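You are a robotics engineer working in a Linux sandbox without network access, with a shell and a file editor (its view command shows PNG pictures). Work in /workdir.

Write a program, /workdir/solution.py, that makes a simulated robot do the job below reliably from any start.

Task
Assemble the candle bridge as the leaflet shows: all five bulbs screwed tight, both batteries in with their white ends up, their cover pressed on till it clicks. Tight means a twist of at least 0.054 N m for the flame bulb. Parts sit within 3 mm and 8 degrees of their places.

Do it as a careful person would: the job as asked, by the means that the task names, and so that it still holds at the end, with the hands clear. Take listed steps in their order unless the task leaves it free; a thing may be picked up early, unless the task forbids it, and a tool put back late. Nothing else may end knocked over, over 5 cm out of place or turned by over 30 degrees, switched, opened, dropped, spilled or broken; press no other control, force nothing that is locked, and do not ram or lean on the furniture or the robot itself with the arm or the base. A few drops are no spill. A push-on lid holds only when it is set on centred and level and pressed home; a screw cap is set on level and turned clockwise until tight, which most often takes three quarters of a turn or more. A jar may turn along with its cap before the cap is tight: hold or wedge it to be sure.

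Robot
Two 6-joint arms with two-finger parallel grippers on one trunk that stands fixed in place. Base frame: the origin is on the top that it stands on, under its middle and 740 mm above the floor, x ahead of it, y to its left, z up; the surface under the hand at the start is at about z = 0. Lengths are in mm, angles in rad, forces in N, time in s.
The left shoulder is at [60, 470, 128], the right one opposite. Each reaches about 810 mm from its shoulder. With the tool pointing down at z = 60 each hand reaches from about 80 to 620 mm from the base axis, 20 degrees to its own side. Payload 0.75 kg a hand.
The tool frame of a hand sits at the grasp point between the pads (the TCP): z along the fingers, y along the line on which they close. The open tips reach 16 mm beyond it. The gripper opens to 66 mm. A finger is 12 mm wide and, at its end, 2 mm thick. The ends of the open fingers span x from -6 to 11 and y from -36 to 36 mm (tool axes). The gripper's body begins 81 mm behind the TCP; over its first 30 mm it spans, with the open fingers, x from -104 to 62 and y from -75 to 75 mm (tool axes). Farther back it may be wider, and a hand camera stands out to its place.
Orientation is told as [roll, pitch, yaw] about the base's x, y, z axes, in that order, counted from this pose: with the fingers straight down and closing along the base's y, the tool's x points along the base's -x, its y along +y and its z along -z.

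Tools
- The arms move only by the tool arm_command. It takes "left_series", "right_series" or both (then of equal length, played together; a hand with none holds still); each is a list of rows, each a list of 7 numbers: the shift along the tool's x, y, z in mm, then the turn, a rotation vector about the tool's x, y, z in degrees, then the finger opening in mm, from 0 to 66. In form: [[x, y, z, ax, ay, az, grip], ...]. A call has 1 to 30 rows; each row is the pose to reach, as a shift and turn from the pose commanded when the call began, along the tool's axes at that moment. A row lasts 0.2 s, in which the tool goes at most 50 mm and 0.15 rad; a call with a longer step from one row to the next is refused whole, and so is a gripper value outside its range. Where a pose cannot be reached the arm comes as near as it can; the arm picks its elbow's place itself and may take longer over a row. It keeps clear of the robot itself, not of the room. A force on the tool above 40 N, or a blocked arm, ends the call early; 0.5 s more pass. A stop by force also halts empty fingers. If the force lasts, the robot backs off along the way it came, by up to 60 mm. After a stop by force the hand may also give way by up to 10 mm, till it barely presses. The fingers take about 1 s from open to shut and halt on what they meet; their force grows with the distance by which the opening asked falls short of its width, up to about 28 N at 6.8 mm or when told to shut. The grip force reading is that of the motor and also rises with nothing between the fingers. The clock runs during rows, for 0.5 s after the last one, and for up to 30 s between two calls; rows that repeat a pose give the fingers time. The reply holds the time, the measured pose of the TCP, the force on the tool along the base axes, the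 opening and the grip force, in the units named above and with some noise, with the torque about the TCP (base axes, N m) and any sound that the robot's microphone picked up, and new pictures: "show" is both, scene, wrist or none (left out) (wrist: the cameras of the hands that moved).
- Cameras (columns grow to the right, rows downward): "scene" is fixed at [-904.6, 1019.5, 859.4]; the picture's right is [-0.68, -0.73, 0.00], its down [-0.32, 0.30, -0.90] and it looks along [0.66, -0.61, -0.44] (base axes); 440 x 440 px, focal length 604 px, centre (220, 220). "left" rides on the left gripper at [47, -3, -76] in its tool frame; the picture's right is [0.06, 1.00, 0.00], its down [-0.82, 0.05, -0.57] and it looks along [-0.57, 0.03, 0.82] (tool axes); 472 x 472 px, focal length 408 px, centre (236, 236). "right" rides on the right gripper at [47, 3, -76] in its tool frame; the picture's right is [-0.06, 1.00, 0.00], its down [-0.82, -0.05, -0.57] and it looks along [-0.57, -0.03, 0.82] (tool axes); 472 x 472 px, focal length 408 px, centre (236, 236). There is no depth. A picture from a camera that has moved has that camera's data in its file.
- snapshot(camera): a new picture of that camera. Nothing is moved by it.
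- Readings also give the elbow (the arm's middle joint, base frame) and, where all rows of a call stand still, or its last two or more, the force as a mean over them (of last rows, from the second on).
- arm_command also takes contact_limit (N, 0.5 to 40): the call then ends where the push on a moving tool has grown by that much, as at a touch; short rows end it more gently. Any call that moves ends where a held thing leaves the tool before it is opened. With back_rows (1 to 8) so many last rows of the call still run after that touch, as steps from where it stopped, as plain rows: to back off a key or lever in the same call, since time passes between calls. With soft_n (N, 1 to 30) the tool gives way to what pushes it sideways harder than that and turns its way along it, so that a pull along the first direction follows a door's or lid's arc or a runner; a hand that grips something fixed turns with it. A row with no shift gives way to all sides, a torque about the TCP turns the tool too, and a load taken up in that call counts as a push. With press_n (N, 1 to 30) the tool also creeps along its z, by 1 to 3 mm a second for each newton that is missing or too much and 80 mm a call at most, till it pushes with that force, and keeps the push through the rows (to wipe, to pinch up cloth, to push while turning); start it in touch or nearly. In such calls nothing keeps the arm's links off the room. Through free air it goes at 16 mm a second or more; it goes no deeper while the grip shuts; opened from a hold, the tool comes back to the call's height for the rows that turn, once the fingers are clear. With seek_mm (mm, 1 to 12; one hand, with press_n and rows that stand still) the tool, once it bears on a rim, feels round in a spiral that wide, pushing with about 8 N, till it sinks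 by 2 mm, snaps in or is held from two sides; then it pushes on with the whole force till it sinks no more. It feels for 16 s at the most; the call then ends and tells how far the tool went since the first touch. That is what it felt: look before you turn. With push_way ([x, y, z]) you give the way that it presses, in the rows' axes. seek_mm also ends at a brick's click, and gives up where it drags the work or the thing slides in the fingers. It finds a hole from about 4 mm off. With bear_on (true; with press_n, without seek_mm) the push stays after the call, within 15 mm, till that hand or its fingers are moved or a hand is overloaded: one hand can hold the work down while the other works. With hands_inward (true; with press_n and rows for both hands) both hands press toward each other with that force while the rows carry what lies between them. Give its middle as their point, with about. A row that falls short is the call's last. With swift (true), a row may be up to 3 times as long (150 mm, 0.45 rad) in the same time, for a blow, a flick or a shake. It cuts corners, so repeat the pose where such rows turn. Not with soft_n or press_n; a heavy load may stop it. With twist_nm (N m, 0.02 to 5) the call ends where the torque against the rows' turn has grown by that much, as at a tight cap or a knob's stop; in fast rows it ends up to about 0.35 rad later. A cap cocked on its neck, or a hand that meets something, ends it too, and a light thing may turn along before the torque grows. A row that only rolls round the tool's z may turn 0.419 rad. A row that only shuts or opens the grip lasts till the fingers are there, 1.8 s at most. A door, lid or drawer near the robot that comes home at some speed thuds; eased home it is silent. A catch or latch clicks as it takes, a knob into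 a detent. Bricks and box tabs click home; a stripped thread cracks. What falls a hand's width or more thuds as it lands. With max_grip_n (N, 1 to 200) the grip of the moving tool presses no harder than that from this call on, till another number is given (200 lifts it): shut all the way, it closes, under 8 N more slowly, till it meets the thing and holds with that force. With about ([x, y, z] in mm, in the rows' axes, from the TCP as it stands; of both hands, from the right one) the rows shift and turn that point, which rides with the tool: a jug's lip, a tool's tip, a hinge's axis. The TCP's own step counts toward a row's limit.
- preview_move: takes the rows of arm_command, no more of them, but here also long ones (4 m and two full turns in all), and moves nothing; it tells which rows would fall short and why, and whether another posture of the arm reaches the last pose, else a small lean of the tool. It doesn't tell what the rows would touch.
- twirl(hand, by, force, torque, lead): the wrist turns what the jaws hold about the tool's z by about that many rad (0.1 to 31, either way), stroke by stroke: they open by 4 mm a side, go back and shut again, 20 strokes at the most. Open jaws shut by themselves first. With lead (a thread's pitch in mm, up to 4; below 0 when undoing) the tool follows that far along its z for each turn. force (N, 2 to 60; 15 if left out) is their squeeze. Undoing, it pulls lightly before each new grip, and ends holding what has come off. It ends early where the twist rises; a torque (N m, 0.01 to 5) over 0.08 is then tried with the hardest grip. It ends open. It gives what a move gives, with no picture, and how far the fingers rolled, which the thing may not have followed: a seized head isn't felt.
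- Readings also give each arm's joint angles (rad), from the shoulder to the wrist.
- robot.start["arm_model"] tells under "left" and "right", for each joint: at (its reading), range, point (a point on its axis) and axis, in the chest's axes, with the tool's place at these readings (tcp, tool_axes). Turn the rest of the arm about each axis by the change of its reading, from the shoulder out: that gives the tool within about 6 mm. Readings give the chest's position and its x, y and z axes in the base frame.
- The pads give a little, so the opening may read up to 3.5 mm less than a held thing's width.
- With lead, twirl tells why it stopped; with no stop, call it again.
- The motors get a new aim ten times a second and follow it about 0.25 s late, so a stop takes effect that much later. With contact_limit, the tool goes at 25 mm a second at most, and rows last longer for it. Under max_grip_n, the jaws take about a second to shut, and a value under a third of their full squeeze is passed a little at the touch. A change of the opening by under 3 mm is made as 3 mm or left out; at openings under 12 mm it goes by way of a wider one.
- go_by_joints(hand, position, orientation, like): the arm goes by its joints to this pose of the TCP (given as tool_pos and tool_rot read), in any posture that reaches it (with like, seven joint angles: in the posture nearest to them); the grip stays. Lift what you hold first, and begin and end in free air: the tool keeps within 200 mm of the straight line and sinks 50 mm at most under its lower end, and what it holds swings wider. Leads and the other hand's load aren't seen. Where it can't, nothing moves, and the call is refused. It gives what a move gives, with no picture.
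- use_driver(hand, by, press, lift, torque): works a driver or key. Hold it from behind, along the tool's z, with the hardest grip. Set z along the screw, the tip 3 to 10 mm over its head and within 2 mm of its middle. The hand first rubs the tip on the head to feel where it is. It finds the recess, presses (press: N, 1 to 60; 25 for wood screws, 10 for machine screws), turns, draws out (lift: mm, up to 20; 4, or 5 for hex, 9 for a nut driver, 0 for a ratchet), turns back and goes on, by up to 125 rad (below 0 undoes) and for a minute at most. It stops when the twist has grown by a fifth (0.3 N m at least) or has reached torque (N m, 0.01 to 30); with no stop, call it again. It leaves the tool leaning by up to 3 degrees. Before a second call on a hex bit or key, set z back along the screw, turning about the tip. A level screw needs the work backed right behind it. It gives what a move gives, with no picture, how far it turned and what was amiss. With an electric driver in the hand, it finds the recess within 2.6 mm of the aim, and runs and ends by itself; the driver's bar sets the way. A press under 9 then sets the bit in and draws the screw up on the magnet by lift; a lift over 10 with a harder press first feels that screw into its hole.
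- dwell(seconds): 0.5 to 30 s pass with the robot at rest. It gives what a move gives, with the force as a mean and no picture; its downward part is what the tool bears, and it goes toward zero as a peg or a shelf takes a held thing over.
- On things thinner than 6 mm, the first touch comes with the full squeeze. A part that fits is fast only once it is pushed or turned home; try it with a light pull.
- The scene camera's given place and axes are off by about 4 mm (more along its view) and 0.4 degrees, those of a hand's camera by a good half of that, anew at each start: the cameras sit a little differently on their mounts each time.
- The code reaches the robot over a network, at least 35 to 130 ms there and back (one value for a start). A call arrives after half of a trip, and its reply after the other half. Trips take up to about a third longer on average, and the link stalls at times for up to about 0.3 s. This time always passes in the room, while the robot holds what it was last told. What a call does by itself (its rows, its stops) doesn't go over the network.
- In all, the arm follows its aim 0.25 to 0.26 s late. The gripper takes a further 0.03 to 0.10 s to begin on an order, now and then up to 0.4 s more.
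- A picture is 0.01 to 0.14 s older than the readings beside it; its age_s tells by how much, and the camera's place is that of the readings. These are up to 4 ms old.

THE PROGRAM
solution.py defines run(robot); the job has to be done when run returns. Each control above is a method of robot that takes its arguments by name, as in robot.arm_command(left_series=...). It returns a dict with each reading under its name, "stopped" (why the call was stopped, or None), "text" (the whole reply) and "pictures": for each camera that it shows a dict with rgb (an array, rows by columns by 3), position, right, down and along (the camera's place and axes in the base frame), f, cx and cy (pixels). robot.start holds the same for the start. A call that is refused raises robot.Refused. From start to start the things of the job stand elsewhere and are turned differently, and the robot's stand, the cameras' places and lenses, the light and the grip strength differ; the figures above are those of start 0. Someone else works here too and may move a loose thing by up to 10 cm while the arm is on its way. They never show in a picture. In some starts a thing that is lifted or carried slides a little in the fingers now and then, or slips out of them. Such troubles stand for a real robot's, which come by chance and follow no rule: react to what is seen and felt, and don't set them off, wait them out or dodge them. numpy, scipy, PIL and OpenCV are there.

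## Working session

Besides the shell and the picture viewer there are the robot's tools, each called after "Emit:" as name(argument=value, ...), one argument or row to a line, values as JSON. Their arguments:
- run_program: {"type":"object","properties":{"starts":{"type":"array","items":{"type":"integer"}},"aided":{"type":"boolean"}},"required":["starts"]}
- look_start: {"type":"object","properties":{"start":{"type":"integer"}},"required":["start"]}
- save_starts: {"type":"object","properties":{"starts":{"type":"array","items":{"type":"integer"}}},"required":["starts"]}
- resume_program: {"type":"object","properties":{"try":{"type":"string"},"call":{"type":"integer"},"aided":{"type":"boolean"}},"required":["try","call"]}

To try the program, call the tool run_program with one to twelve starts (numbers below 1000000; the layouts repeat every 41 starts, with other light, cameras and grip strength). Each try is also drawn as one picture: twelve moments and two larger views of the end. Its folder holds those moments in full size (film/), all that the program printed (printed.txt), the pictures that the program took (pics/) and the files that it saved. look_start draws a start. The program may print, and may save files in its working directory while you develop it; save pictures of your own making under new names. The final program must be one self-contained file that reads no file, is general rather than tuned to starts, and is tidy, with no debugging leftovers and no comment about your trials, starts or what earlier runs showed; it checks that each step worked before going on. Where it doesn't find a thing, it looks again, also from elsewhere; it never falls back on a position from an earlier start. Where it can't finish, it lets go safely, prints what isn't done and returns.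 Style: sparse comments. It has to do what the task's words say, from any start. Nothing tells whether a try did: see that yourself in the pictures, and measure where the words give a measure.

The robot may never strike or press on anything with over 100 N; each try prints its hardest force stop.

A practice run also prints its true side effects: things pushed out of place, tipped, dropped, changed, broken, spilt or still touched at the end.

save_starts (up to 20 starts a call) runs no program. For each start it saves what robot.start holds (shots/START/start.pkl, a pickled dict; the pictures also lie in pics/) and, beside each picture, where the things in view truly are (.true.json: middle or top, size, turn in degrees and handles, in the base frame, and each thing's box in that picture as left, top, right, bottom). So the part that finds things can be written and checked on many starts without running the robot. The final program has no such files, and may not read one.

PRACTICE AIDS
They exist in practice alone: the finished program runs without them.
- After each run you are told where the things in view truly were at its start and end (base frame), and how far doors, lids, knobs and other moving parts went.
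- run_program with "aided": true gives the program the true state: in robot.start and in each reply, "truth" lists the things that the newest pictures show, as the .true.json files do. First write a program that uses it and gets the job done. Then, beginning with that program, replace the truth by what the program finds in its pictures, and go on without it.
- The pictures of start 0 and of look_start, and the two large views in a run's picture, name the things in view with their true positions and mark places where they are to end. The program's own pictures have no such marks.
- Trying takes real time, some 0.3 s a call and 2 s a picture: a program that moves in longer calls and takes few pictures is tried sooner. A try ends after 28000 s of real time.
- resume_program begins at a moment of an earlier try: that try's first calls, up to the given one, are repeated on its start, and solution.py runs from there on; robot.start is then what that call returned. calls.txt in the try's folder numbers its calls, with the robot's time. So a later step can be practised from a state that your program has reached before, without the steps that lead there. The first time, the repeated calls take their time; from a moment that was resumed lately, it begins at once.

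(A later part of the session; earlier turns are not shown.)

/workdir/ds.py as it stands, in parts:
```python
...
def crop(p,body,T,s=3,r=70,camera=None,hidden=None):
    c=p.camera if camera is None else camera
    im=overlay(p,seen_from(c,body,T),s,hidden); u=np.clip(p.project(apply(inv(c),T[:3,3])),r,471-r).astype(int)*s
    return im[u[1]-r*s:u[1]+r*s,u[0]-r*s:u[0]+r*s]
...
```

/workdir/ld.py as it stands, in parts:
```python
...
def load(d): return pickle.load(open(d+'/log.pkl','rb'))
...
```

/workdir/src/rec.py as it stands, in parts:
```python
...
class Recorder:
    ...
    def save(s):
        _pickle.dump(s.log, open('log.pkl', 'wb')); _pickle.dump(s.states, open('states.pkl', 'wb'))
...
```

Emit:
run_program(
  starts=[702,706,710,714,718,722,726,730,734,737],
)

```text
start 702: the program ran to its end; ended at 1297 s after 661 calls; force stops 0; side effects: none; picture: runs/060_start702/film.png
truly, at the start (base frame, mm): candle bridge middle [317.0, -45.0, 64.0], turned -88.0 degrees; candle collar middle [240.0, 196.0, 15.0], turned 83.0 degrees; candle sleeve middle [425.0, 412.0, 11.0], turned -179.0 degrees; candle collar middle [146.0, 185.0, 7.0], turned 53.0 degrees; candle sleeve middle [327.0, 143.0, 32.0], turned 73.0 degrees; candle collar middle [184.0, 279.0, 15.0], turned -121.0 degrees; candle sleeve middle [444.0, 198.0, 32.0], turned -160.0 degrees; candle sleeve middle [299.0, 375.0, 32.0], turned -19.0 degrees; candle collar middle [347.0, 206.0, 15.0], turned -26.0 degrees; candle sleeve middle [284.0, 264.0, 32.0], turned -25.0 degrees; battery middle [406.0, -273.0, 33.0], turned -95.0 degrees; battery middle [443.0, -307.0, 33.0], turned -36.0 degrees; flame bulb middle [181.0, -221.0, 26.0], turned -175.0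 degrees; flame bulb middle [211.0, -449.0, 34.0], turned -43.0 degrees; flame bulb middle [347.0, -277.0, 34.0], turned -61.0 degrees; flame bulb middle [306.0, -442.0, 34.0], turned 144.0 degrees
truly, at the end (base frame, mm): candle bridge middle [235.0, -26.0, 64.0], turned -162.0 degrees; candle collar middle [350.0, -20.0, 37.0], turned -172.0 degrees; candle sleeve middle [244.0, -55.0, 103.0], turned 37.0 degrees; candle collar middle [297.0, -38.0, 55.0], turned 141.0 degrees; candle sleeve middle [138.0, -89.0, 67.0], turned 50.0 degrees; candle collar middle [244.0, -55.0, 73.0], turned 57.0 degrees; candle collar middle [191.0, -73.0, 55.0], turned -22.0 degrees; candle sleeve middle [191.0, -72.0, 85.0], turned 54.0 degrees; candle collar middle [138.0, -90.0, 37.0], turned -3.0 degrees; candle sleeve middle [297.0, -38.0, 85.0], turned 74.0 degrees; flame bulb middle [138.0, -90.0, 109.0], turned 39.0 degrees; flame bulb middle [191.0, -72.0, 127.0], turned 161.0 degrees; flame bulb middle [244.0, -55.0, 145.0], turned -112.0 degrees; battery cover middle [224.0, 8.0, 56.0], turned 17.0 degrees; parts board middle [308.0, -360.0, 12.0], turned -91.0 degrees; parts board middle [330.0, 250.0, 12.0], turned -90.0 degrees
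Setback: the collar is not where it was.
The candle bridge is assembled.

start 706: the program ran to its end; ended at 1262 s after 664 calls; force stops 0; side effects: none; picture: runs/060_start706/film.png
truly, at the start (base frame, mm): candle bridge middle [221.0, -69.0, 64.0], turned -170.0 degrees; candle collar middle [173.0, 292.0, 15.0], turned -75.0 degrees; candle sleeve middle [392.0, 365.0, 32.0], turned 160.0 degrees; candle collar middle [141.0, 227.0, 15.0], turned 123.0 degrees; candle sleeve middle [377.0, 277.0, 32.0], turned 119.0 degrees; candle collar middle [136.0, 127.0, 15.0], turned 99.0 degrees; candle sleeve middle [339.0, 370.0, 32.0], turned -87.0 degrees; candle collar middle [438.0, 276.0, 12.0], turned 108.0 degrees; candle sleeve middle [227.0, 132.0, 32.0], turned -92.0 degrees; candle collar middle [441.0, 204.0, 11.0], turned -162.0 degrees; candle sleeve middle [294.0, 277.0, 32.0], turned 52.0 degrees; battery middle [307.0, -372.0, 33.0], turned -56.0 degrees; battery middle [308.0, -463.0, 33.0], turned 12.0 degrees; flame bulb middle [112.0, -266.0, 26.0], turned -5.0 degrees; flame bulb middle [395.0, -365.0, 34.0], turned -172.0 degrees; flame bulb middle [244.0, -389.0, 34.0], turned -92.0 degrees
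truly, at the end (base frame, mm): candle bridge middle [237.0, -26.0, 64.0], turned -164.0 degrees; candle collar middle [192.0, -70.0, 55.0], turned 117.0 degrees; candle sleeve middle [299.0, -39.0, 85.0], turned -96.0 degrees; candle collar middle [353.0, -24.0, 37.0], turned -89.0 degrees; candle sleeve middle [138.0, -85.0, 67.0], turned 30.0 degrees; candle collar middle [300.0, -40.0, 55.0], turned -160.0 degrees; candle sleeve middle [246.0, -54.0, 103.0], turned 77.0 degrees; candle collar middle [138.0, -85.0, 37.0], turned 141.0 degrees; candle sleeve middle [353.0, -24.0, 67.0], turned -43.0 degrees; candle collar middle [246.0, -55.0, 73.0], turned 162.0 degrees; candle sleeve middle [192.0, -70.0, 85.0], turned -119.0 degrees; flame bulb middle [138.0, -85.0, 109.0], turned 27.0 degrees; flame bulb middle [245.0, -54.0, 145.0], turned -21.0 degrees; flame bulb middle [192.0, -70.0, 127.0], turned -62.0 degrees; battery cover middle [227.0, 9.0, 56.0], turned 15.0 degrees; parts board middle [280.0, -360.0, 12.0], turned -90.0 degrees
The candle bridge is assembled.

start 710: the program ran to its end; ended at 1255 s after 663 calls; force stops 0; side effects: none; picture: runs/060_start710/film.png
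truly, at the start (base frame, mm): candle bridge middle [369.0, -20.0, 64.0], turned -86.0 degrees; candle collar middle [160.0, 202.0, 7.0], turned -78.0 degrees; candle sleeve middle [317.0, 184.0, 32.0], turned 51.0 degrees; candle collar middle [282.0, 412.0, 15.0], turned 58.0 degrees; candle sleeve middle [323.0, 314.0, 32.0], turned 89.0 degrees; candle collar middle [141.0, 314.0, 7.0], turned 14.0 degrees; candle collar middle [538.0, 313.0, 12.0], turned 89.0 degrees; candle sleeve middle [503.0, 180.0, 32.0], turned -98.0 degrees; candle collar middle [398.0, 267.0, 15.0], turned 115.0 degrees; candle sleeve middle [409.0, 378.0, 32.0], turned -94.0 degrees; battery middle [562.0, -386.0, 7.0], turned 90.0 degrees; battery middle [483.0, -325.0, 33.0], turned 72.0 degrees; flame bulb middle [264.0, -379.0, 34.0], turned 8.0 degrees; flame bulb middle [214.0, -238.0, 26.0], turned 176.0 degrees; flame bulb middle [217.0, -358.0, 26.0], turned -21.0 degrees; flame bulb middle [404.0, -260.0, 34.0], turned -15.0 degrees
truly, at the end (base frame, mm): candle bridge middle [238.0, -30.0, 64.0], turned -164.0 degrees; candle collar middle [353.0, -27.0, 37.0], turned 62.0 degrees; candle sleeve middle [139.0, -89.0, 67.0], turned 11.0 degrees; candle collar middle [192.0, -74.0, 55.0], turned -154.0 degrees; candle sleeve middle [299.0, -42.0, 85.0], turned -78.0 degrees; candle collar middle [246.0, -58.0, 73.0], turned 167.0 degrees; candle sleeve middle [246.0, -59.0, 103.0], turned -144.0 degrees; candle collar middle [299.0, -42.0, 55.0], turned 52.0 degrees; candle sleeve middle [354.0, -27.0, 67.0], turned -153.0 degrees; candle collar middle [138.0, -89.0, 37.0], turned 112.0 degrees; candle sleeve middle [192.0, -74.0, 85.0], turned -19.0 degrees; flame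 bulb middle [192.0, -74.0, 127.0], turned 47.0 degrees; flame bulb middle [300.0, -43.0, 127.0], turned 161.0 degrees; flame bulb middle [246.0, -58.0, 145.0], turned -7.0 degrees; flame bulb middle [138.0, -90.0, 109.0], turned -97.0 degrees; battery cover middle [227.0, 5.0, 56.0], turned 17.0 degrees
Setback: the collar is not where it was.
The candle bridge is assembled.

start 714: the program ran to its end; ended at 1307 s after 687 calls; force stops 0; side effects: none; picture: runs/060_start714/film.png
truly, at the start (base frame, mm): candle bridge middle [269.0, -12.0, 64.0], turned -86.0 degrees; candle collar middle [178.0, 190.0, 15.0], turned -39.0 degrees; candle sleeve middle [353.0, 144.0, 11.0], turned 1.0 degrees; candle collar middle [182.0, 260.0, 15.0], turned 29.0 degrees; candle sleeve middle [357.0, 268.0, 32.0], turned -119.0 degrees; candle sleeve middle [416.0, 203.0, 32.0], turned 129.0 degrees; candle collar middle [452.0, 314.0, 15.0], turned -108.0 degrees; candle sleeve middle [301.0, 334.0, 32.0], turned 112.0 degrees; candle collar middle [274.0, 198.0, 15.0], turned -50.0 degrees; candle sleeve middle [314.0, 459.0, 11.0], turned 0.0 degrees; battery middle [339.0, -450.0, 25.0], turned -125.0 degrees; battery middle [454.0, -379.0, 33.0], turned -102.0 degrees; flame bulb middle [151.0, -283.0, 26.0], turned -91.0 degrees; flame bulb middle [249.0, -396.0, 34.0], turned 89.0 degrees; flame bulb middle [403.0, -337.0, 17.0], turned -1.0 degrees; flame bulb middle [430.0, -212.0, 34.0], turned 25.0 degrees
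truly, at the end (base frame, mm): candle bridge middle [235.0, -32.0, 64.0], turned -165.0 degrees; candle collar middle [297.0, -45.0, 55.0], turned 107.0 degrees; candle sleeve middle [189.0, -76.0, 85.0], turned -139.0 degrees; candle collar middle [189.0, -76.0, 55.0], turned -120.0 degrees; candle sleeve middle [135.0, -91.0, 67.0], turned 154.0 degrees; candle collar middle [243.0, -61.0, 73.0], turned -18.0 degrees; candle sleeve middle [351.0, -30.0, 67.0], turned 92.0 degrees; candle collar middle [135.0, -90.0, 37.0], turned -54.0 degrees; candle sleeve middle [296.0, -46.0, 85.0], turned -105.0 degrees; candle collar middle [350.0, -31.0, 37.0], turned 97.0 degrees; candle sleeve middle [243.0, -61.0, 103.0], turned -145.0 degrees; flame bulb middle [189.0, -76.0, 127.0], turned -34.0 degrees; flame bulb middle [297.0, -46.0, 127.0], turned -114.0 degrees; flame bulb middle [135.0, -91.0, 109.0], turned 4.0 degrees; flame bulb middle [243.0, -61.0, 145.0], turned -36.0 degrees; flame bulb middle [351.0, -31.0, 109.0], turned 41.0 degrees
The candle bridge is assembled.

start 718: the program ran to its end; ended at 1317 s after 664 calls; force stops 0; side effects: none; picture: runs/060_start718/film.png
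truly, at the start (base frame, mm): candle bridge middle [218.0, -10.0, 64.0], turned -165.0 degrees; candle collar middle [165.0, 196.0, 15.0], turned 158.0 degrees; candle sleeve middle [271.0, 317.0, 32.0], turned 75.0 degrees; candle collar middle [69.0, 226.0, 7.0], turned -139.0 degrees; candle sleeve middle [282.0, 464.0, 11.0], turned 179.0 degrees; candle collar middle [169.0, 340.0, 15.0], turned -134.0 degrees; candle sleeve middle [335.0, 174.0, 32.0], turned 179.0 degrees; candle collar middle [418.0, 295.0, 15.0], turned 138.0 degrees; candle sleeve middle [321.0, 345.0, 32.0], turned -135.0 degrees; candle collar middle [261.0, 242.0, 15.0], turned 180.0 degrees; candle sleeve middle [409.0, 418.0, 32.0], turned 138.0 degrees; battery middle [275.0, -321.0, 33.0], turned -117.0 degrees; battery middle [240.0, -407.0, 33.0], turned -72.0 degrees; flame bulb middle [160.0, -244.0, 34.0], turned -54.0 degrees; flame bulb middle [169.0, -130.0, 9.0], turned -2.0 degrees; flame bulb middle [112.0, -348.0, 26.0], turned 126.0 degrees
truly, at the end (base frame, mm): candle bridge middle [263.0, -11.0, 64.0], turned 178.0 degrees; candle collar middle [319.0, -43.0, 55.0], turned -92.0 degrees; candle sleeve middle [206.0, -40.0, 85.0], turned -158.0 degrees; candle collar middle [207.0, -40.0, 55.0], turned -23.0 degrees; candle sleeve middle [262.0, -42.0, 103.0], turned 0.0 degrees; candle collar middle [262.0, -41.0, 73.0], turned -52.0 degrees; candle sleeve middle [374.0, -45.0, 67.0], turned -168.0 degrees; candle collar middle [151.0, -38.0, 37.0], turned 86.0 degrees; candle sleeve middle [319.0, -43.0, 85.0], turned -48.0 degrees; candle collar middle [374.0, -45.0, 37.0], turned -75.0 degrees; candle sleeve middle [151.0, -38.0, 67.0], turned 177.0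 degrees; flame bulb middle [207.0, -39.0, 127.0], turned -12.0 degrees; flame bulb middle [374.0, -45.0, 109.0], turned -157.0 degrees; flame bulb middle [263.0, -41.0, 145.0], turned -150.0 degrees; flame bulb middle [318.0, -43.0, 127.0], turned -61.0 degrees; flame bulb middle [151.0, -38.0, 109.0], turned -62.0 degrees
The candle bridge is assembled.

start 722: the program ran to its end; ended at 1252 s after 656 calls; force stops 0; side effects: none; picture: runs/060_start722/film.png
truly, at the start (base frame, mm): candle bridge middle [351.0, -58.0, 64.0], turned 169.0 degrees; candle sleeve middle [308.0, 258.0, 32.0], turned 121.0 degrees; candle collar middle [144.0, 210.0, 7.0], turned -125.0 degrees; candle sleeve middle [504.0, 327.0, 32.0], turned 31.0 degrees; candle collar middle [232.0, 392.0, 15.0], turned 169.0 degrees; candle sleeve middle [423.0, 291.0, 32.0], turned 135.0 degrees; candle collar middle [377.0, 421.0, 15.0], turned 13.0 degrees; candle sleeve middle [524.0, 418.0, 32.0], turned -148.0 degrees; candle collar middle [380.0, 210.0, 15.0], turned -56.0 degrees; candle sleeve middle [516.0, 246.0, 32.0], turned -56.0 degrees; battery middle [320.0, -274.0, 33.0], turned -169.0 degrees; battery middle [320.0, -377.0, 33.0], turned 68.0 degrees; flame bulb middle [265.0, -245.0, 34.0], turned 120.0 degrees; flame bulb middle [280.0, -383.0, 34.0], turned -96.0 degrees; flame bulb middle [168.0, -344.0, 9.0], turned 89.0 degrees; flame bulb middle [491.0, -240.0, 34.0], turned 171.0 degrees
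truly, at the end (base frame, mm): candle bridge middle [246.0, -33.0, 64.0], turned -168.0 degrees; candle collar middle [198.0, -75.0, 55.0], turned -77.0 degrees; candle sleeve middle [252.0, -63.0, 103.0], turned -162.0 degrees; candle collar middle [362.0, -39.0, 37.0], turned -2.0 degrees; candle sleeve middle [361.0, -39.0, 67.0], turned -30.0 degrees; candle collar middle [252.0, -62.0, 73.0], turned -74.0 degrees; candle sleeve middle [197.0, -75.0, 85.0], turned 87.0 degrees; candle collar middle [307.0, -51.0, 55.0], turned 77.0 degrees; candle sleeve middle [307.0, -51.0, 85.0], turned 162.0 degrees; candle sleeve middle [142.0, -86.0, 67.0], turned -123.0 degrees; flame bulb middle [307.0, -51.0, 127.0], turned 142.0 degrees; flame bulb middle [197.0, -74.0, 127.0], turned -130.0 degrees; flame bulb middle [252.0, -63.0, 145.0], turned -180.0 degrees; flame bulb middle [143.0, -86.0, 109.0], turned 2.0 degrees; flame bulb middle [362.0, -39.0, 109.0], turned 13.0 degrees; battery cover middle [238.0, 2.0, 56.0], turned 12.0 degrees
The candle bridge is assembled.

start 726: the program ran to its end; ended at 1291 s after 667 calls; force stops 0; side effects: none; picture: runs/060_start726/film.png
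truly, at the start (base frame, mm): candle bridge middle [265.0, -65.0, 64.0], turned -9.0 degrees; candle collar middle [144.0, 265.0, 11.0], turned -120.0 degrees; candle sleeve middle [276.0, 368.0, 32.0], turned 109.0 degrees; candle collar middle [194.0, 196.0, 15.0], turned -84.0 degrees; candle sleeve middle [278.0, 145.0, 32.0], turned 159.0 degrees; candle sleeve middle [397.0, 310.0, 32.0], turned -30.0 degrees; candle collar middle [452.0, 242.0, 15.0], turned -106.0 degrees; candle sleeve middle [337.0, 236.0, 32.0], turned 58.0 degrees; candle collar middle [282.0, 225.0, 15.0], turned 159.0 degrees; candle sleeve middle [409.0, 373.0, 32.0], turned -65.0 degrees; battery middle [313.0, -491.0, 33.0], turned -99.0 degrees; battery middle [296.0, -228.0, 25.0], turned 29.0 degrees; flame bulb middle [210.0, -464.0, 17.0], turned -76.0 degrees; flame bulb middle [198.0, -269.0, 34.0], turned -114.0 degrees; flame bulb middle [151.0, -232.0, 26.0], turned 4.0 degrees; flame bulb middle [338.0, -324.0, 34.0], turned -142.0 degrees
truly, at the end (base frame, mm): candle bridge middle [253.0, -94.0, 64.0], turned 14.0 degrees; candle collar middle [300.0, -51.0, 55.0], turned 97.0 degrees; candle sleeve middle [246.0, -65.0, 103.0], turned -78.0 degrees; candle collar middle [354.0, -38.0, 37.0], turned 5.0 degrees; candle sleeve middle [137.0, -92.0, 67.0], turned 135.0 degrees; candle collar middle [245.0, -65.0, 73.0], turned 106.0 degrees; candle sleeve middle [300.0, -51.0, 85.0], turned -137.0 degrees; candle collar middle [137.0, -92.0, 37.0], turned -163.0 degrees; candle sleeve middle [192.0, -78.0, 85.0], turned 160.0 degrees; candle collar middle [191.0, -79.0, 55.0], turned -62.0 degrees; candle sleeve middle [354.0, -37.0, 67.0], turned 166.0 degrees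; flame bulb middle [246.0, -64.0, 145.0], turned 70.0 degrees; flame bulb middle [300.0, -51.0, 127.0], turned -133.0 degrees; flame bulb middle [191.0, -78.0, 127.0], turned -54.0 degrees; flame bulb middle [354.0, -37.0, 109.0], turned 62.0 degrees; flame bulb middle [137.0, -92.0, 109.0], turned -121.0 degrees
Setback: the part has shifted in the hand.
The candle bridge is assembled.

start 730: the program ran to its end; ended at 1223 s after 639 calls; force stops 0; side effects: none; picture: runs/060_start730/film.png
truly, at the start (base frame, mm): candle bridge middle [299.0, -8.0, 64.0], turned 137.0 degrees; candle collar middle [288.0, 218.0, 15.0], turned -90.0 degrees; candle sleeve middle [409.0, 266.0, 32.0], turned 113.0 degrees; candle collar middle [228.0, 303.0, 15.0], turned 10.0 degrees; candle sleeve middle [344.0, 231.0, 32.0], turned 57.0 degrees; candle collar middle [211.0, 393.0, 11.0], turned 145.0 degrees; candle sleeve middle [340.0, 382.0, 32.0], turned 28.0 degrees; candle collar middle [507.0, 381.0, 15.0], turned 80.0 degrees; candle sleeve middle [428.0, 428.0, 32.0], turned -10.0 degrees; candle collar middle [517.0, 254.0, 15.0], turned 117.0 degrees; candle sleeve middle [433.0, 144.0, 11.0], turned 178.0 degrees; battery middle [509.0, -331.0, 33.0], turned 89.0 degrees; battery middle [488.0, -415.0, 33.0], turned -80.0 degrees; flame bulb middle [262.0, -269.0, 34.0], turned -63.0 degrees; flame bulb middle [250.0, -345.0, 34.0], turned 146.0 degrees; flame bulb middle [470.0, -448.0, 26.0], turned -167.0 degrees
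truly, at the end (base frame, mm): candle bridge middle [234.0, -31.0, 64.0], turned -167.0 degrees; candle collar middle [350.0, -36.0, 37.0], turned 95.0 degrees; candle sleeve middle [296.0, -48.0, 85.0], turned 76.0 degrees; candle collar middle [186.0, -73.0, 55.0], turned -145.0 degrees; candle sleeve middle [350.0, -36.0, 67.0], turned -46.0 degrees; candle collar middle [241.0, -60.0, 73.0], turned -69.0 degrees; candle sleeve middle [186.0, -73.0, 85.0], turned -173.0 degrees; candle collar middle [131.0, -86.0, 37.0], turned 56.0 degrees; candle sleeve middle [132.0, -85.0, 67.0], turned -98.0 degrees; candle collar middle [296.0, -48.0, 55.0], turned -158.0 degrees; candle sleeve middle [241.0, -61.0, 103.0], turned -81.0 degrees; flame bulb middle [241.0, -60.0, 145.0], turned -19.0 degrees; flame bulb middle [296.0, -48.0, 127.0], turned -28.0 degrees; flame bulb middle [186.0, -73.0, 127.0], turned 156.0 degrees; flame bulb middle [350.0, -35.0, 109.0], turned -130.0 degrees; flame bulb middle [132.0, -85.0, 109.0], turned 146.0 degrees
The candle bridge is assembled.

start 734: the program ran to its end; ended at 1221 s after 652 calls; force stops 0; side effects: none; picture: runs/060_start734/film.png
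truly, at the start (base frame, mm): candle bridge middle [352.0, -43.0, 64.0], turned 81.0 degrees; candle collar middle [217.0, 308.0, 15.0], turned -162.0 degrees; candle sleeve middle [377.0, 363.0, 32.0], turned 157.0 degrees; candle collar middle [245.0, 240.0, 15.0], turned -90.0 degrees; candle sleeve middle [470.0, 309.0, 32.0], turned 139.0 degrees; candle collar middle [169.0, 185.0, 11.0], turned -168.0 degrees; candle sleeve middle [267.0, 153.0, 32.0], turned 86.0 degrees; candle collar middle [458.0, 385.0, 13.0], turned -137.0 degrees; candle sleeve middle [258.0, 369.0, 32.0], turned -12.0 degrees; candle collar middle [319.0, 344.0, 15.0], turned 140.0 degrees; candle sleeve middle [453.0, 222.0, 32.0], turned -128.0 degrees; battery middle [447.0, -386.0, 33.0], turned 52.0 degrees; battery middle [340.0, -234.0, 33.0], turned -77.0 degrees; flame bulb middle [214.0, -263.0, 34.0], turned -113.0 degrees; flame bulb middle [230.0, -463.0, 34.0], turned -48.0 degrees; flame bulb middle [141.0, -364.0, 9.0], turned 74.0 degrees
truly, at the end (base frame, mm): candle bridge middle [248.0, -90.0, 64.0], turned 16.0 degrees; candle collar middle [293.0, -46.0, 55.0], turned 54.0 degrees; candle sleeve middle [293.0, -46.0, 85.0], turned 6.0 degrees; candle collar middle [347.0, -31.0, 37.0], turned 26.0 degrees; candle sleeve middle [346.0, -30.0, 67.0], turned 100.0 degrees; candle collar middle [186.0, -78.0, 55.0], turned 6.0 degrees; candle sleeve middle [186.0, -77.0, 85.0], turned -73.0 degrees; candle collar middle [132.0, -94.0, 37.0], turned 150.0 degrees; candle sleeve middle [239.0, -62.0, 103.0], turned 103.0 degrees; candle collar middle [240.0, -62.0, 73.0], turned -42.0 degrees; candle sleeve middle [132.0, -93.0, 67.0], turned 172.0 degrees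; flame bulb middle [347.0, -30.0, 109.0], turned -79.0 degrees; flame bulb middle [293.0, -46.0, 127.0], turned -11.0 degrees; flame bulb middle [239.0, -62.0, 145.0], turned 80.0 degrees; flame bulb middle [186.0, -77.0, 127.0], turned -164.0 degrees; flame bulb middle [132.0, -93.0, 109.0], turned -57.0 degrees
The candle bridge is assembled.

start 737: the program ran to its end; ended at 1243 s after 629 calls; force stops 0; side effects: none; picture: runs/060_start737/film.png
truly, at the start (base frame, mm): candle bridge middle [215.0, -45.0, 64.0], turned -62.0 degrees; candle collar middle [210.0, 227.0, 15.0], turned -78.0 degrees; candle sleeve middle [443.0, 195.0, 32.0], turned 88.0 degrees; candle sleeve middle [474.0, 324.0, 32.0], turned -120.0 degrees; candle collar middle [202.0, 154.0, 15.0], turned 109.0 degrees; candle sleeve middle [364.0, 175.0, 32.0], turned -177.0 degrees; candle collar middle [320.0, 165.0, 15.0], turned -90.0 degrees; candle collar middle [414.0, 350.0, 15.0], turned -22.0 degrees; candle sleeve middle [401.0, 161.0, 32.0], turned -80.0 degrees; battery middle [462.0, -335.0, 33.0], turned 49.0 degrees; battery middle [301.0, -374.0, 33.0], turned 112.0 degrees; flame bulb middle [219.0, -330.0, 34.0], turned 151.0 degrees; flame bulb middle [224.0, -480.0, 34.0], turned -27.0 degrees; flame bulb middle [175.0, -223.0, 26.0], turned -101.0 degrees; flame bulb middle [281.0, -325.0, 34.0], turned 1.0 degrees; flame bulb middle [455.0, -298.0, 34.0], turned 136.0 degrees
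truly, at the end (base frame, mm): candle bridge middle [252.0, -95.0, 64.0], turned 14.0 degrees; candle collar middle [354.0, -40.0, 37.0], turned 4.0 degrees; candle sleeve middle [191.0, -80.0, 85.0], turned -19.0 degrees; candle collar middle [245.0, -67.0, 73.0], turned -149.0 degrees; candle sleeve middle [136.0, -93.0, 67.0], turned 164.0 degrees; candle collar middle [191.0, -80.0, 55.0], turned -63.0 degrees; candle sleeve middle [354.0, -40.0, 67.0], turned 164.0 degrees; candle collar middle [137.0, -92.0, 37.0], turned -115.0 degrees; candle sleeve middle [246.0, -66.0, 103.0], turned 110.0 degrees; candle collar middle [300.0, -53.0, 55.0], turned 71.0 degrees; candle sleeve middle [299.0, -53.0, 85.0], turned -96.0 degrees; flame bulb middle [300.0, -53.0, 127.0], turned 180.0 degrees; flame bulb middle [245.0, -66.0, 145.0], turned 20.0 degrees; flame bulb middle [354.0, -40.0, 109.0], turned -163.0 degrees; flame bulb middle [191.0, -79.0, 127.0], turned -122.0 degrees; flame bulb middle [136.0, -92.0, 109.0], turned -61.0 degrees
The candle bridge is assembled.
```

View /workdir/runs/060_start702/film.png

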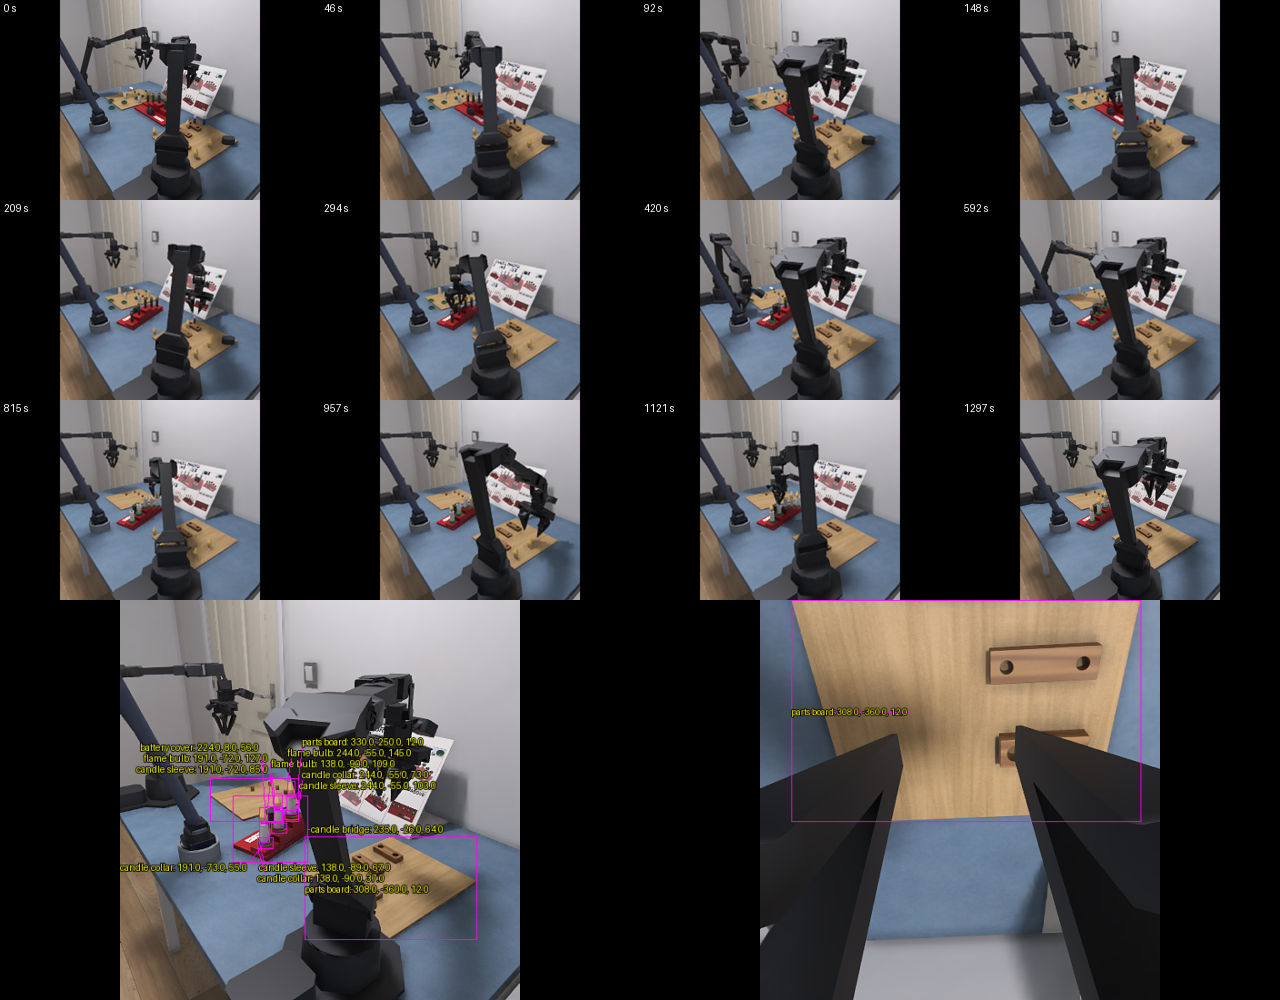

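```bash
cd /workdir && ls runs/060_start702 && ls runs/060_start702/pics | wc -l && tail -60 runs/060_start702/calls.txt | cut -c1-170; ls runs/060_start702/pics | tail -30
```

```text
calls.txt
film
film.png
pics
printed.txt
solution.py
300
602 1203.9 s arm_command
603 1209.1 s arm_command
604 1211.6 s arm_command
605 1213.7 s arm_command
606 1215.1 s arm_command
607 1217.1 s arm_command
608 1218.5 s arm_command
609 1219.3 s arm_command
610 1220.4 s arm_command
611 1221.4 s arm_command
612 1223.6 s arm_command
613 1229.7 s arm_command
614 1232.1 s arm_command
615 1232.8 s arm_command
616 1235.0 s arm_command
617 1236.2 s arm_command
618 1237.1 s arm_command
619 1238.7 s arm_command
620 1240.2 s arm_command
621 1241.8 s arm_command
622 1243.2 s arm_command
623 1244.2 s arm_command
624 1246.2 s arm_command
625 1248.2 s arm_command
626 1249.2 s arm_command
627 1250.7 s arm_command
628 1251.9 s arm_command
629 1253.1 s arm_command
630 1254.3 s arm_command
631 1255.7 s arm_command
632 1256.5 s arm_command
633 1258.1 s arm_command
634 1259.7 s arm_command
635 1261.4 s arm_command
636 1262.8 s arm_command
637 1263.8 s arm_command
638 1265.8 s arm_command
639 1267.8 s arm_command
640 1268.8 s arm_command
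641 1270.7 s arm_command
642 1271.9 s arm_command
643 1272.9 s arm_command
644 1274.6 s arm_command
645 1275.4 s arm_command
646 1277.0 s arm_command
647 1278.6 s arm_command
648 1279.3 s arm_command
649 1280.2 s arm_command
650 1281.2 s arm_command
651 1282.1 s arm_command
652 1282.9 s arm_command
653 1283.7 s arm_command
654 1284.5 s arm_command
655 1285.3 s arm_command
656 1286.1 s arm_command
657 1286.9 s arm_command
658 1287.9 s arm_command
659 1290.3 s arm_command
660 1294.0 s arm_command
661 1297.2 s arm_command
613_right.json
613_right.png
631_right.json
631_right.png
633_right.json
633_right.png
641_right.json
641_right.png
647_right.json
647_right.png
649_right.json
649_right.png
656_right.json
656_right.png
657_right.json
657_right.png
662_right.json
662_right.png
665_right.json
665_right.png
666_right.json
666_right.png
668_right.json
668_right.png
680_right.json
680_right.png
694_right.json
694_right.png
713_right.json
713_right.png
```

```bash
cd /workdir && ls runs/060_start702/pics/*.png | sed 's/.*\///' | tr '\n' ' '; echo; cat runs/060_start702/pics/713_right.json; echo; grep -n "^def \|^class \|^    def " solution.py | sed -n '95,200p' | tr '\n' ';' | cut -c1-5000
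```

```text
000_left.png 000_right.png 000_scene.png 002_left.png 004_left.png 005_left.png 007_left.png 008_left.png 010_left.png 011_left.png 015_right.png 016_right.png 018_right.png 019_right.png 021_right.png 022_right.png 024_right.png 025_right.png 027_right.png 028_right.png 029_right.png 031_right.png 032_right.png 033_right.png 036_left.png 038_left.png 039_left.png 040_left.png 042_left.png 043_left.png 044_left.png 048_right.png 049_right.png 058_right.png 059_right.png 068_right.png 069_right.png 075_right.png 082_right.png 083_right.png 091_right.png 093_right.png 098_right.png 105_right.png 106_right.png 114_right.png 116_right.png 121_right.png 133_right.png 135_left.png 143_left.png 144_left.png 149_left.png 156_left.png 159_left.png 166_left.png 167_left.png 173_left.png 181_left.png 182_left.png 185_left.png 186_left.png 194_left.png 195_left.png 200_left.png 209_left.png 210_left.png 217_left.png 219_left.png 224_left.png 233_left.png 234_left.png 243_left.png 244_left.png 249_left.png 259_left.png 261_left.png 269_left.png 270_left.png 275_left.png 282_left.png 284_left.png 291_left.png 292_left.png 297_left.png 304_left.png 305_left.png 312_left.png 313_left.png 319_left.png 327_left.png 328_left.png 335_left.png 337_left.png 342_left.png 349_left.png 350_left.png 359_left.png 360_left.png 365_left.png 372_left.png 374_right.png 383_right.png 384_right.png 388_right.png 395_right.png 407_right.png 419_right.png 433_right.png 434_right.png 442_right.png 443_right.png 447_right.png 454_right.png 464_right.png 474_right.png 484_right.png 497_right.png 506_right.png 507_right.png 516_right.png 517_right.png 521_right.png 528_right.png 540_right.png 551_right.png 565_right.png 566_right.png 573_right.png 575_right.png 580_right.png 583_right.png 585_right.png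 587_right.png 598_right.png 613_right.png 631_right.png 633_right.png 641_right.png 647_right.png 649_right.png 656_right.png 657_right.png 662_right.png 665_right.png 666_right.png 668_right.png 680_right.png 694_right.png 713_right.png 
{"position": [243.3, -12.1, 269.9], "right": [0.9978, 0.0513, -0.0421], "down": [0.0661, -0.8167, 0.5733], "along": [-0.005, -0.5748, -0.8183], "f": 408.3, "cx": 236.0, "cy": 236.0, "age_s": 0.095}
846:    def __init__(self):;854:    def furnish(self, boards, leaflet):;860:    def body(self, eye):;863:    def proud(self, slot):;866:    def lose(self, thing):;871:    def missing(self, part):;874:    def inset(self, P):;878:    def floor(self, P, margin=0.):;884:    def support(self, at):;890:    def placed(self, without=None):;895:    def surroundings(self, without=None, bridge=True):;902:    def obstacles(self, without=None, bridge=True):;906:class Gauge:;909:    def __init__(self, world, cloud, opening, load=()):;919:    def prepared(cloud):;922:    def gap(self, T, cloud=None):;933:    def height(self, T):;937:    def room(self, T):;941:def plan_hop(arm, start, goal, gauges):;949:    def lifted(q, level, pull):;954:    def lacking(points):;980:def plan_route(arm, goal, gauges):;995:def plan_view(arm, gauge, target, distance, yaw=0., tilt=0., roll=0., margin=20.):;1013:def may_hide(P, eye, point):;1019:def cover_of(picture, world, without=None, point=None, margin=2, open_to=None):;1033:def filling(picture, body, T, hidden):;1041:def rest(world, part, at, R):;1046:def level(world, part, T):;1053:def postures(part, way):;1063:def patches(picture, world, part, hidden):;1076:def guesses_at(picture, world, part, uv):;1086:def is_reversed(T, views):;1099:def locate(world, part, T, pictures, without=None):;1124:def discover(world, pictures,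 fresh=None, on_bridge=None):;1126:    def finds(picture):;1133:    def admit(thing, least):;1159:class Grasp:;1162:    def __init__(self, part, lean, hold, lengthwise=False, skew=0.):;1174:    def fits(self, width, slack):;1178:    def at(self, spin):;1181:    def opening(self, slack):;1186:def grasps(part):;1194:def backed(T, distance):;1198:def strain(arm, T):;1209:class Site:;1214:    def __init__(self, world, arm, T, without=None, rise=None):;1220:    def gauge(self, opening):;1225:    def risk(self, T, opening):;1234:    def rate(self, T, opening, limit, least=1.2):;1251:    def best(self, grasp):;1264:class Seat(Site):;1269:    def __init__(self, world, arm, slot):;1274:    def rate(self, T, opening, limit, least=1.2):;1280:def framings(part, T):;1290:class Plan:;1293:    def __init__(self, cost=np.inf, thing=None, start=None, grasp=None, spin=None, opening=None, target=None):;1298:def sources(world, thing, arms, T):;1302:def plan_transfer(thing, origins, targets, limit=np.inf):;1315:def free_spots(world, thing, arm):;1330:def resting_sites(world, thing, arm, aslant=False):;1341:def ease(part, sites):;1346:def plan_staging(world, thing, arms, targets, limit=np.inf):;1367:def plan_strokes(world, arm, slot):;1389:def awkwardness(bridge):;1396:def stands(bridge):;1398:    def cost(T):;1405:def bridge_grips():;1412:def plan_haul(world, arms):;1424:    def way(goal, height, via):;1453:class Surveyor:;1456:    def __init__(self, robot):;1464:    def gauge(self, arm, cloud):;1468:    def travel(self, arm, q, **options):;1474:    def park(self, arm):;1479:    def take_turn(self, arm):;1484:    def look(self, arm, target, distance, *way, **options):;1490:    def sight_bridge(self, picture):;1501:    def search_bridge(self, arm):;1509:    def calibrate(self):;1531:    def sweep(self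, arm, yaw=0.):;1535:    def find_furniture(self, pictures):;1558:def tool_for(arm, goal, wish):;1567:def is_tight(twists):;1572:def load_mask(picture):;1577:class Handler(Surveyor):;1580:    def check(self, picture, sought=None):;1591:    def refit_bridge(self, picture):;1605:    def refit(self, arm):;1612:    def refit_load(picture):;1622:    def pick(self, plan):;1660:    def release(self, arm, rise=35):;1667:    def lay_down(self, site):;1683:    def insert(self, arm, slot, wish):;1708:    def enter(self, arm, slot, T, stalls):;1730:    def lower(arm, slot, T):;1742:    def press(self, arm, T):;1761:    def turn_in(self, arm, slot, turn):;1766:    def start_thread(self, arm, slot):;1772:    def screw(self, arm, slot):;1819:    def height_of(self, slot, picture):;1831:    def measure(self, arm, slot):;1844:    def inspect(self, arm, slot):;1853:    def reseat(self, arm, slot, height):;1865:    def haul(self):;1899:class Builder(Handler):;1902:    def survey(self):;
```

```bash
cd /workdir && sed -n '1880,2104p' solution.py
```

```text
        self.refit_bridge(arm.picture())
        T = world.bridge @ G
        arm.move(raised(T, 12), 5)
        arm.move(T, 4)
        arm.grip(0, 200)
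        if abs(arm.width - 51.5) > 3:
            raise Trouble('the bridge was missed')
        G, world.bridge_lost = inv(world.bridge) @ arm.tool, True
        joints = [arm.joints_for(P @ G) for P in path]
        arm.follow([q for q in joints if q is not None], 0)
        arm.move(raised(goal @ G, -1), 3, 0)
        arm.grip(66)
        world.bridge, world.bridge_lost = goal, False
        arm.move(raised(arm.tool, OVER_POSTS), 10, show='wrist')
        self.refit_bridge(arm.picture())


# ----------------------------------------------------------------- the job

class Builder(Handler):
    """Works through the leaflet and copes with what goes wrong."""

    def survey(self):
        pictures = self.calibrate()
        for arm in self.arms[::-1]:
            pictures += self.sweep(arm)
        self.find_furniture(pictures)
        discover(self.world, pictures)

    def nearest_arm(self, place):
        return self.arms[int(place[1] < 0)]

    def scan(self, part, place, distance=310, yaw=0., tilt=.3):
        with contextlib.suppress(Trouble):
            picture = self.look(self.nearest_arm(place), (place[0], place[1], 10), distance, yaw, tilt, margin=30)
            self.check(picture, part)
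            self.recent = self.recent[-3:] + [picture]

    def follow_leads(self):
        """Look round the places where parts went missing; one that was lost over its slot may have fallen into it."""
        world = self.world
        while world.leads:
            part, place = world.leads.pop()
            self.recent = []
            for yaw, distance in ((0, 310), (1.2, 340), (-1.2, 340), (.4, 420)):
                if world.missing(part):
                    self.scan(part, place, distance, yaw)
            for slot in SLOTS:
                below = norm((apply(world.bridge, slot.pose[:3, 3]) - place)[:2]) < 22
                if below and slot.part is part and part is not COVER and slot not in world.seated and world.missing(part):
                    height = self.measure(self.nearest_arm(place), slot)
                    if height is not None and height < THREAD + 2:
                        world.seated[slot] = raised(slot.pose, height)
        self.recent = []

    def search(self, part):
        """Look over the whole table till one more part of this kind is clearly seen."""
        known, yaw = list(self.world.things), (.7, -.7, 0, 1.4, -1.4)[self.searches % 5]
        self.searches += 1
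        sides = (1, -1) if part in (COLLAR, SLEEVE) else (-1, 1)
        for side, (x, y) in itertools.product(sides, SWEEP + ((40, 260), (110, 40), (280, 30), (430, 40), (600, 300))):
            if not any(thing.part is part and thing.score > CLEARLY and thing not in known for thing in self.world.things):
                self.scan(part, (x, side * y), 310, yaw * side, .2)
        self.recent = []

    def find_bridge(self):
        world = self.world
        for yaw, arm in itertools.product((0, 1, -1), self.arms[::-1]):
            with contextlib.suppress(Trouble):
                picture = self.look(arm, apply(world.bridge, (0, 0, 50)), 360, yaw, .15, margin=40)
                seen = self.sight_bridge(picture)
                if seen is not None:
                    T = picture.camera @ seen
                    world.bridge, world.bridge_lost = pose(T[:3, 3] * [1, 1, 0], rz(heading(T[:, 0]))), False
                    return
        raise Trouble('the bridge was not found')

    def withdraw(self, arm):
        """Take the hand up into free air, letting go first of anything but a loose part."""
        if arm.held is not None and not arm.grasp.fits(arm.width, 5):
            self.world.leads.append((arm.held.part, arm.tool[:3, 3]))
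            arm.held = None
        if arm.held is None and arm.opening == 0:
            arm.relax()
            arm.grip(min(arm.width + 10, 66))
        for way, rise in itertools.product((UP, UP + arm.outward() / 2), (90, 60, 40, 20)):
            with contextlib.suppress(Trouble):
                if arm.tool[2, 3] < 200:
                    arm.move(shifted(arm.tool, way * rise), 8)
                break

    def put_away(self, arm):
        """Put what the hand holds down in a free place."""
        for aslant in (False, True) if arm.held is not None else ():
            spots = enumerate(resting_sites(self.world, arm.held, arm, aslant))
            costs = {site: site.best(arm.grasp)[0] + 2 * rank for rank, sites in spots for site in sites}
            if min(costs.values(), default=np.inf) < np.inf:
                return self.lay_down(min(costs, key=costs.get))

    def tidy_up(self):
        """Bring the hands and the knowledge of the table back in order."""
        for arm in self.arms:
            self.withdraw(arm)
        if self.world.bridge_lost:
            self.find_bridge()
        else:
            for arm in self.arms:
                self.put_away(arm)
        self.follow_leads()

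    def choose(self, slot):
        """A plan that fills the slot, or else one that prepares for it."""
        world = self.world
        targets = [Seat(world, arm, slot) for arm in self.arms]
        wanted = sum(other.part is slot.part and other not in world.seated for other in SLOTS)
        things = sorted((thing for thing in world.things if thing.part is slot.part), key=lambda thing: thing.score)[-wanted:]
        in_the_way = [thing for thing in things if (abs(apply(inv(world.bridge), thing.at)[:2] - (0, POST_Y)) < (225, 115)).all()]
        for group in (in_the_way, things):
            best = None
            for thing in group:
                best = plan_transfer(thing, sources(world, thing, self.arms, thing.pose), targets, best.cost if best else np.inf) or best
            for thing in group if best is None else [best.thing] * int(best.cost > 15):
                plan = plan_staging(world, thing, self.arms, targets, best.cost if best else np.inf)
                if plan:
                    return plan, False
            if best:
                return best, True
        if not things or world.missing(slot.part):
            self.search(slot.part)
        else:
            world.lose(things[0])
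        raise Trouble('no %s can be taken' % slot.part.name)

    def place(self, arm, slot):
        """Put the held part in its slot and let go."""
        world = self.world
        spin = Seat(world, arm, slot).best(arm.grasp)[1]
        if spin is None:
            raise Trouble('the hand cannot get at the place')
        wish = world.bridge @ slot.pose @ arm.grasp.at(spin)
        world.failures.append(wish)
        T = self.insert(arm, slot, wish)
        if slot.part is COVER:
            self.press(arm, T)
        elif slot.part is not BULB:
            self.lower(arm, slot, T)
        world.failures.pop()
        world.seated[slot], arm.held = raised(slot.pose, THREAD * (slot.part is BULB)), None
        if slot.part is BULB:
            self.start_thread(arm, slot)
        self.release(arm, 35 * (slot.part is not BULB or arm.grasp.lean != 0))

    def fit(self, slot):
        """Take one step toward filling the slot; tells whether it is done."""
        if slot not in self.world.seated:
            if self.worker.held is None:
                plan, direct = self.choose(slot)
                self.worker = plan.target.arm
                self.pick(plan)
                if not direct:
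                    self.lay_down(plan.target)
                    return False
            self.place(self.worker, slot)
        if slot.part is BULB:
            self.worker = self.screw(self.worker, slot)
        height = self.inspect(self.worker, slot)
        if height > SEATED and slot.part not in (COVER, BULB):
            self.reseat(self.worker, slot, height)
            height = self.inspect(self.worker, slot)
        if height > SEATED + 2:
            raise Trouble('the %s sits too high' % slot.part.name)
        return True

    def persist(self, step, tries):
        """Repeat a step till it tells that it is done, putting things in order after each mishap."""
        for _ in range(tries):
            try:
                if self.trouble:
                    self.tidy_up()
                self.trouble = None
                if step() is not False:
                    return
            except Trouble as trouble:
                print('Setback: %s.' % trouble)
                self.trouble = trouble
        raise self.trouble or Trouble('no headway')

    def complete(self, slot):
        world = self.world
        if awkwardness(world.bridge) > 4.5 and self.hauls < 6 and not any(other.part is BULB for other in world.seated):
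            with contextlib.suppress(Trouble):
                self.persist(self.haul, 3)
        self.persist(lambda: self.fit(slot), 12)
        self.done.append(slot)

    def assemble(self):
        """Do the leaflet's steps in order. A slot that gives trouble gets a second turn at the end of its step."""
        self.persist(self.survey, 2)
        for _, slots in itertools.groupby(SLOTS, lambda slot: slot.part):
            slots = list(slots)
            for slot in slots:
                with contextlib.suppress(Trouble):
                    self.complete(slot)
            for slot in slots:
                if slot not in self.done:
                    self.complete(slot)

    def finish(self):
        """Let go of everything and take the hands clear."""
        for step in (self.withdraw, self.put_away, self.park):
            for arm in self.arms:
                with contextlib.suppress(Trouble):
                    step(arm)


def run(robot):
    builder = Builder(robot)
    try:
        builder.assemble()
    except Trouble as trouble:
        print('Stopped: %s.' % trouble)
    finally:
        builder.finish()
        left = collections.Counter(slot.part.name for slot in SLOTS if slot not in builder.done)
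        print('Not fitted: %s.' % ', '.join('%s (%d)' % item for item in left.items()) if left else 'The candle bridge is assembled.')
```

```bash
cd /workdir && cat > batt_check.py <<'EOF'
import sys, json, glob, os, numpy as np
from PIL import Image, ImageDraw
# run folder, bridge x, y, turn at the end
rows = [a.split(',') for a in sys.argv[2:]]
S = 128; N = 9
sheet = Image.new('RGB', (S*N, S*len(rows)))
for r, (d, x, y, t) in enumerate(rows):
    x, y, t = float(x), float(y), np.radians(float(t))
    P = np.array([x + 35.5*np.sin(t), y - 35.5*np.cos(t), 55.])
    out = []
    for f in sorted(glob.glob('runs/%s/pics/*.png' % d)):
        n = int(os.path.basename(f)[:3])
        if n < 50 or n > 200 or 'scene' in f: continue
        c = json.load(open(f[:-4] + '.json'))
        v = P - np.array(c['position']); z = v @ c['along']
        if z < 40 or z > 260: continue
        u, w = c['cx'] + c['f']*(v @ c['right'])/z, c['cy'] + c['f']*(v @ c['down'])/z
        if not (20 < u < 452 and 20 < w < 452): continue
        h = c['f']*48/z
        im = Image.open(f).convert('RGB').crop((int(u-h), int(w-h), int(u+h), int(w+h))).resize((S, S))
        ImageDraw.Draw(im).text((2, 2), '%s %d' % (d[-3:], n), fill=(255, 255, 0))
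        out.append(im)
    for k, im in enumerate(out[:N]): sheet.paste(im, (k*S, r*S))
sheet.save(sys.argv[1])
EOF
python3 batt_check.py check060.png 060_start702,235,-26,-162 060_start706,237,-26,-164 060_start710,238,-30,-164 060_start714,235,-32,-165 060_start718,263,-11,178 060_start722,246,-33,-168 060_start726,253,-94,14 060_start730,234,-31,-167 060_start734,248,-90,16 060_start737,252,-95,14
```

```text
(no output)
```

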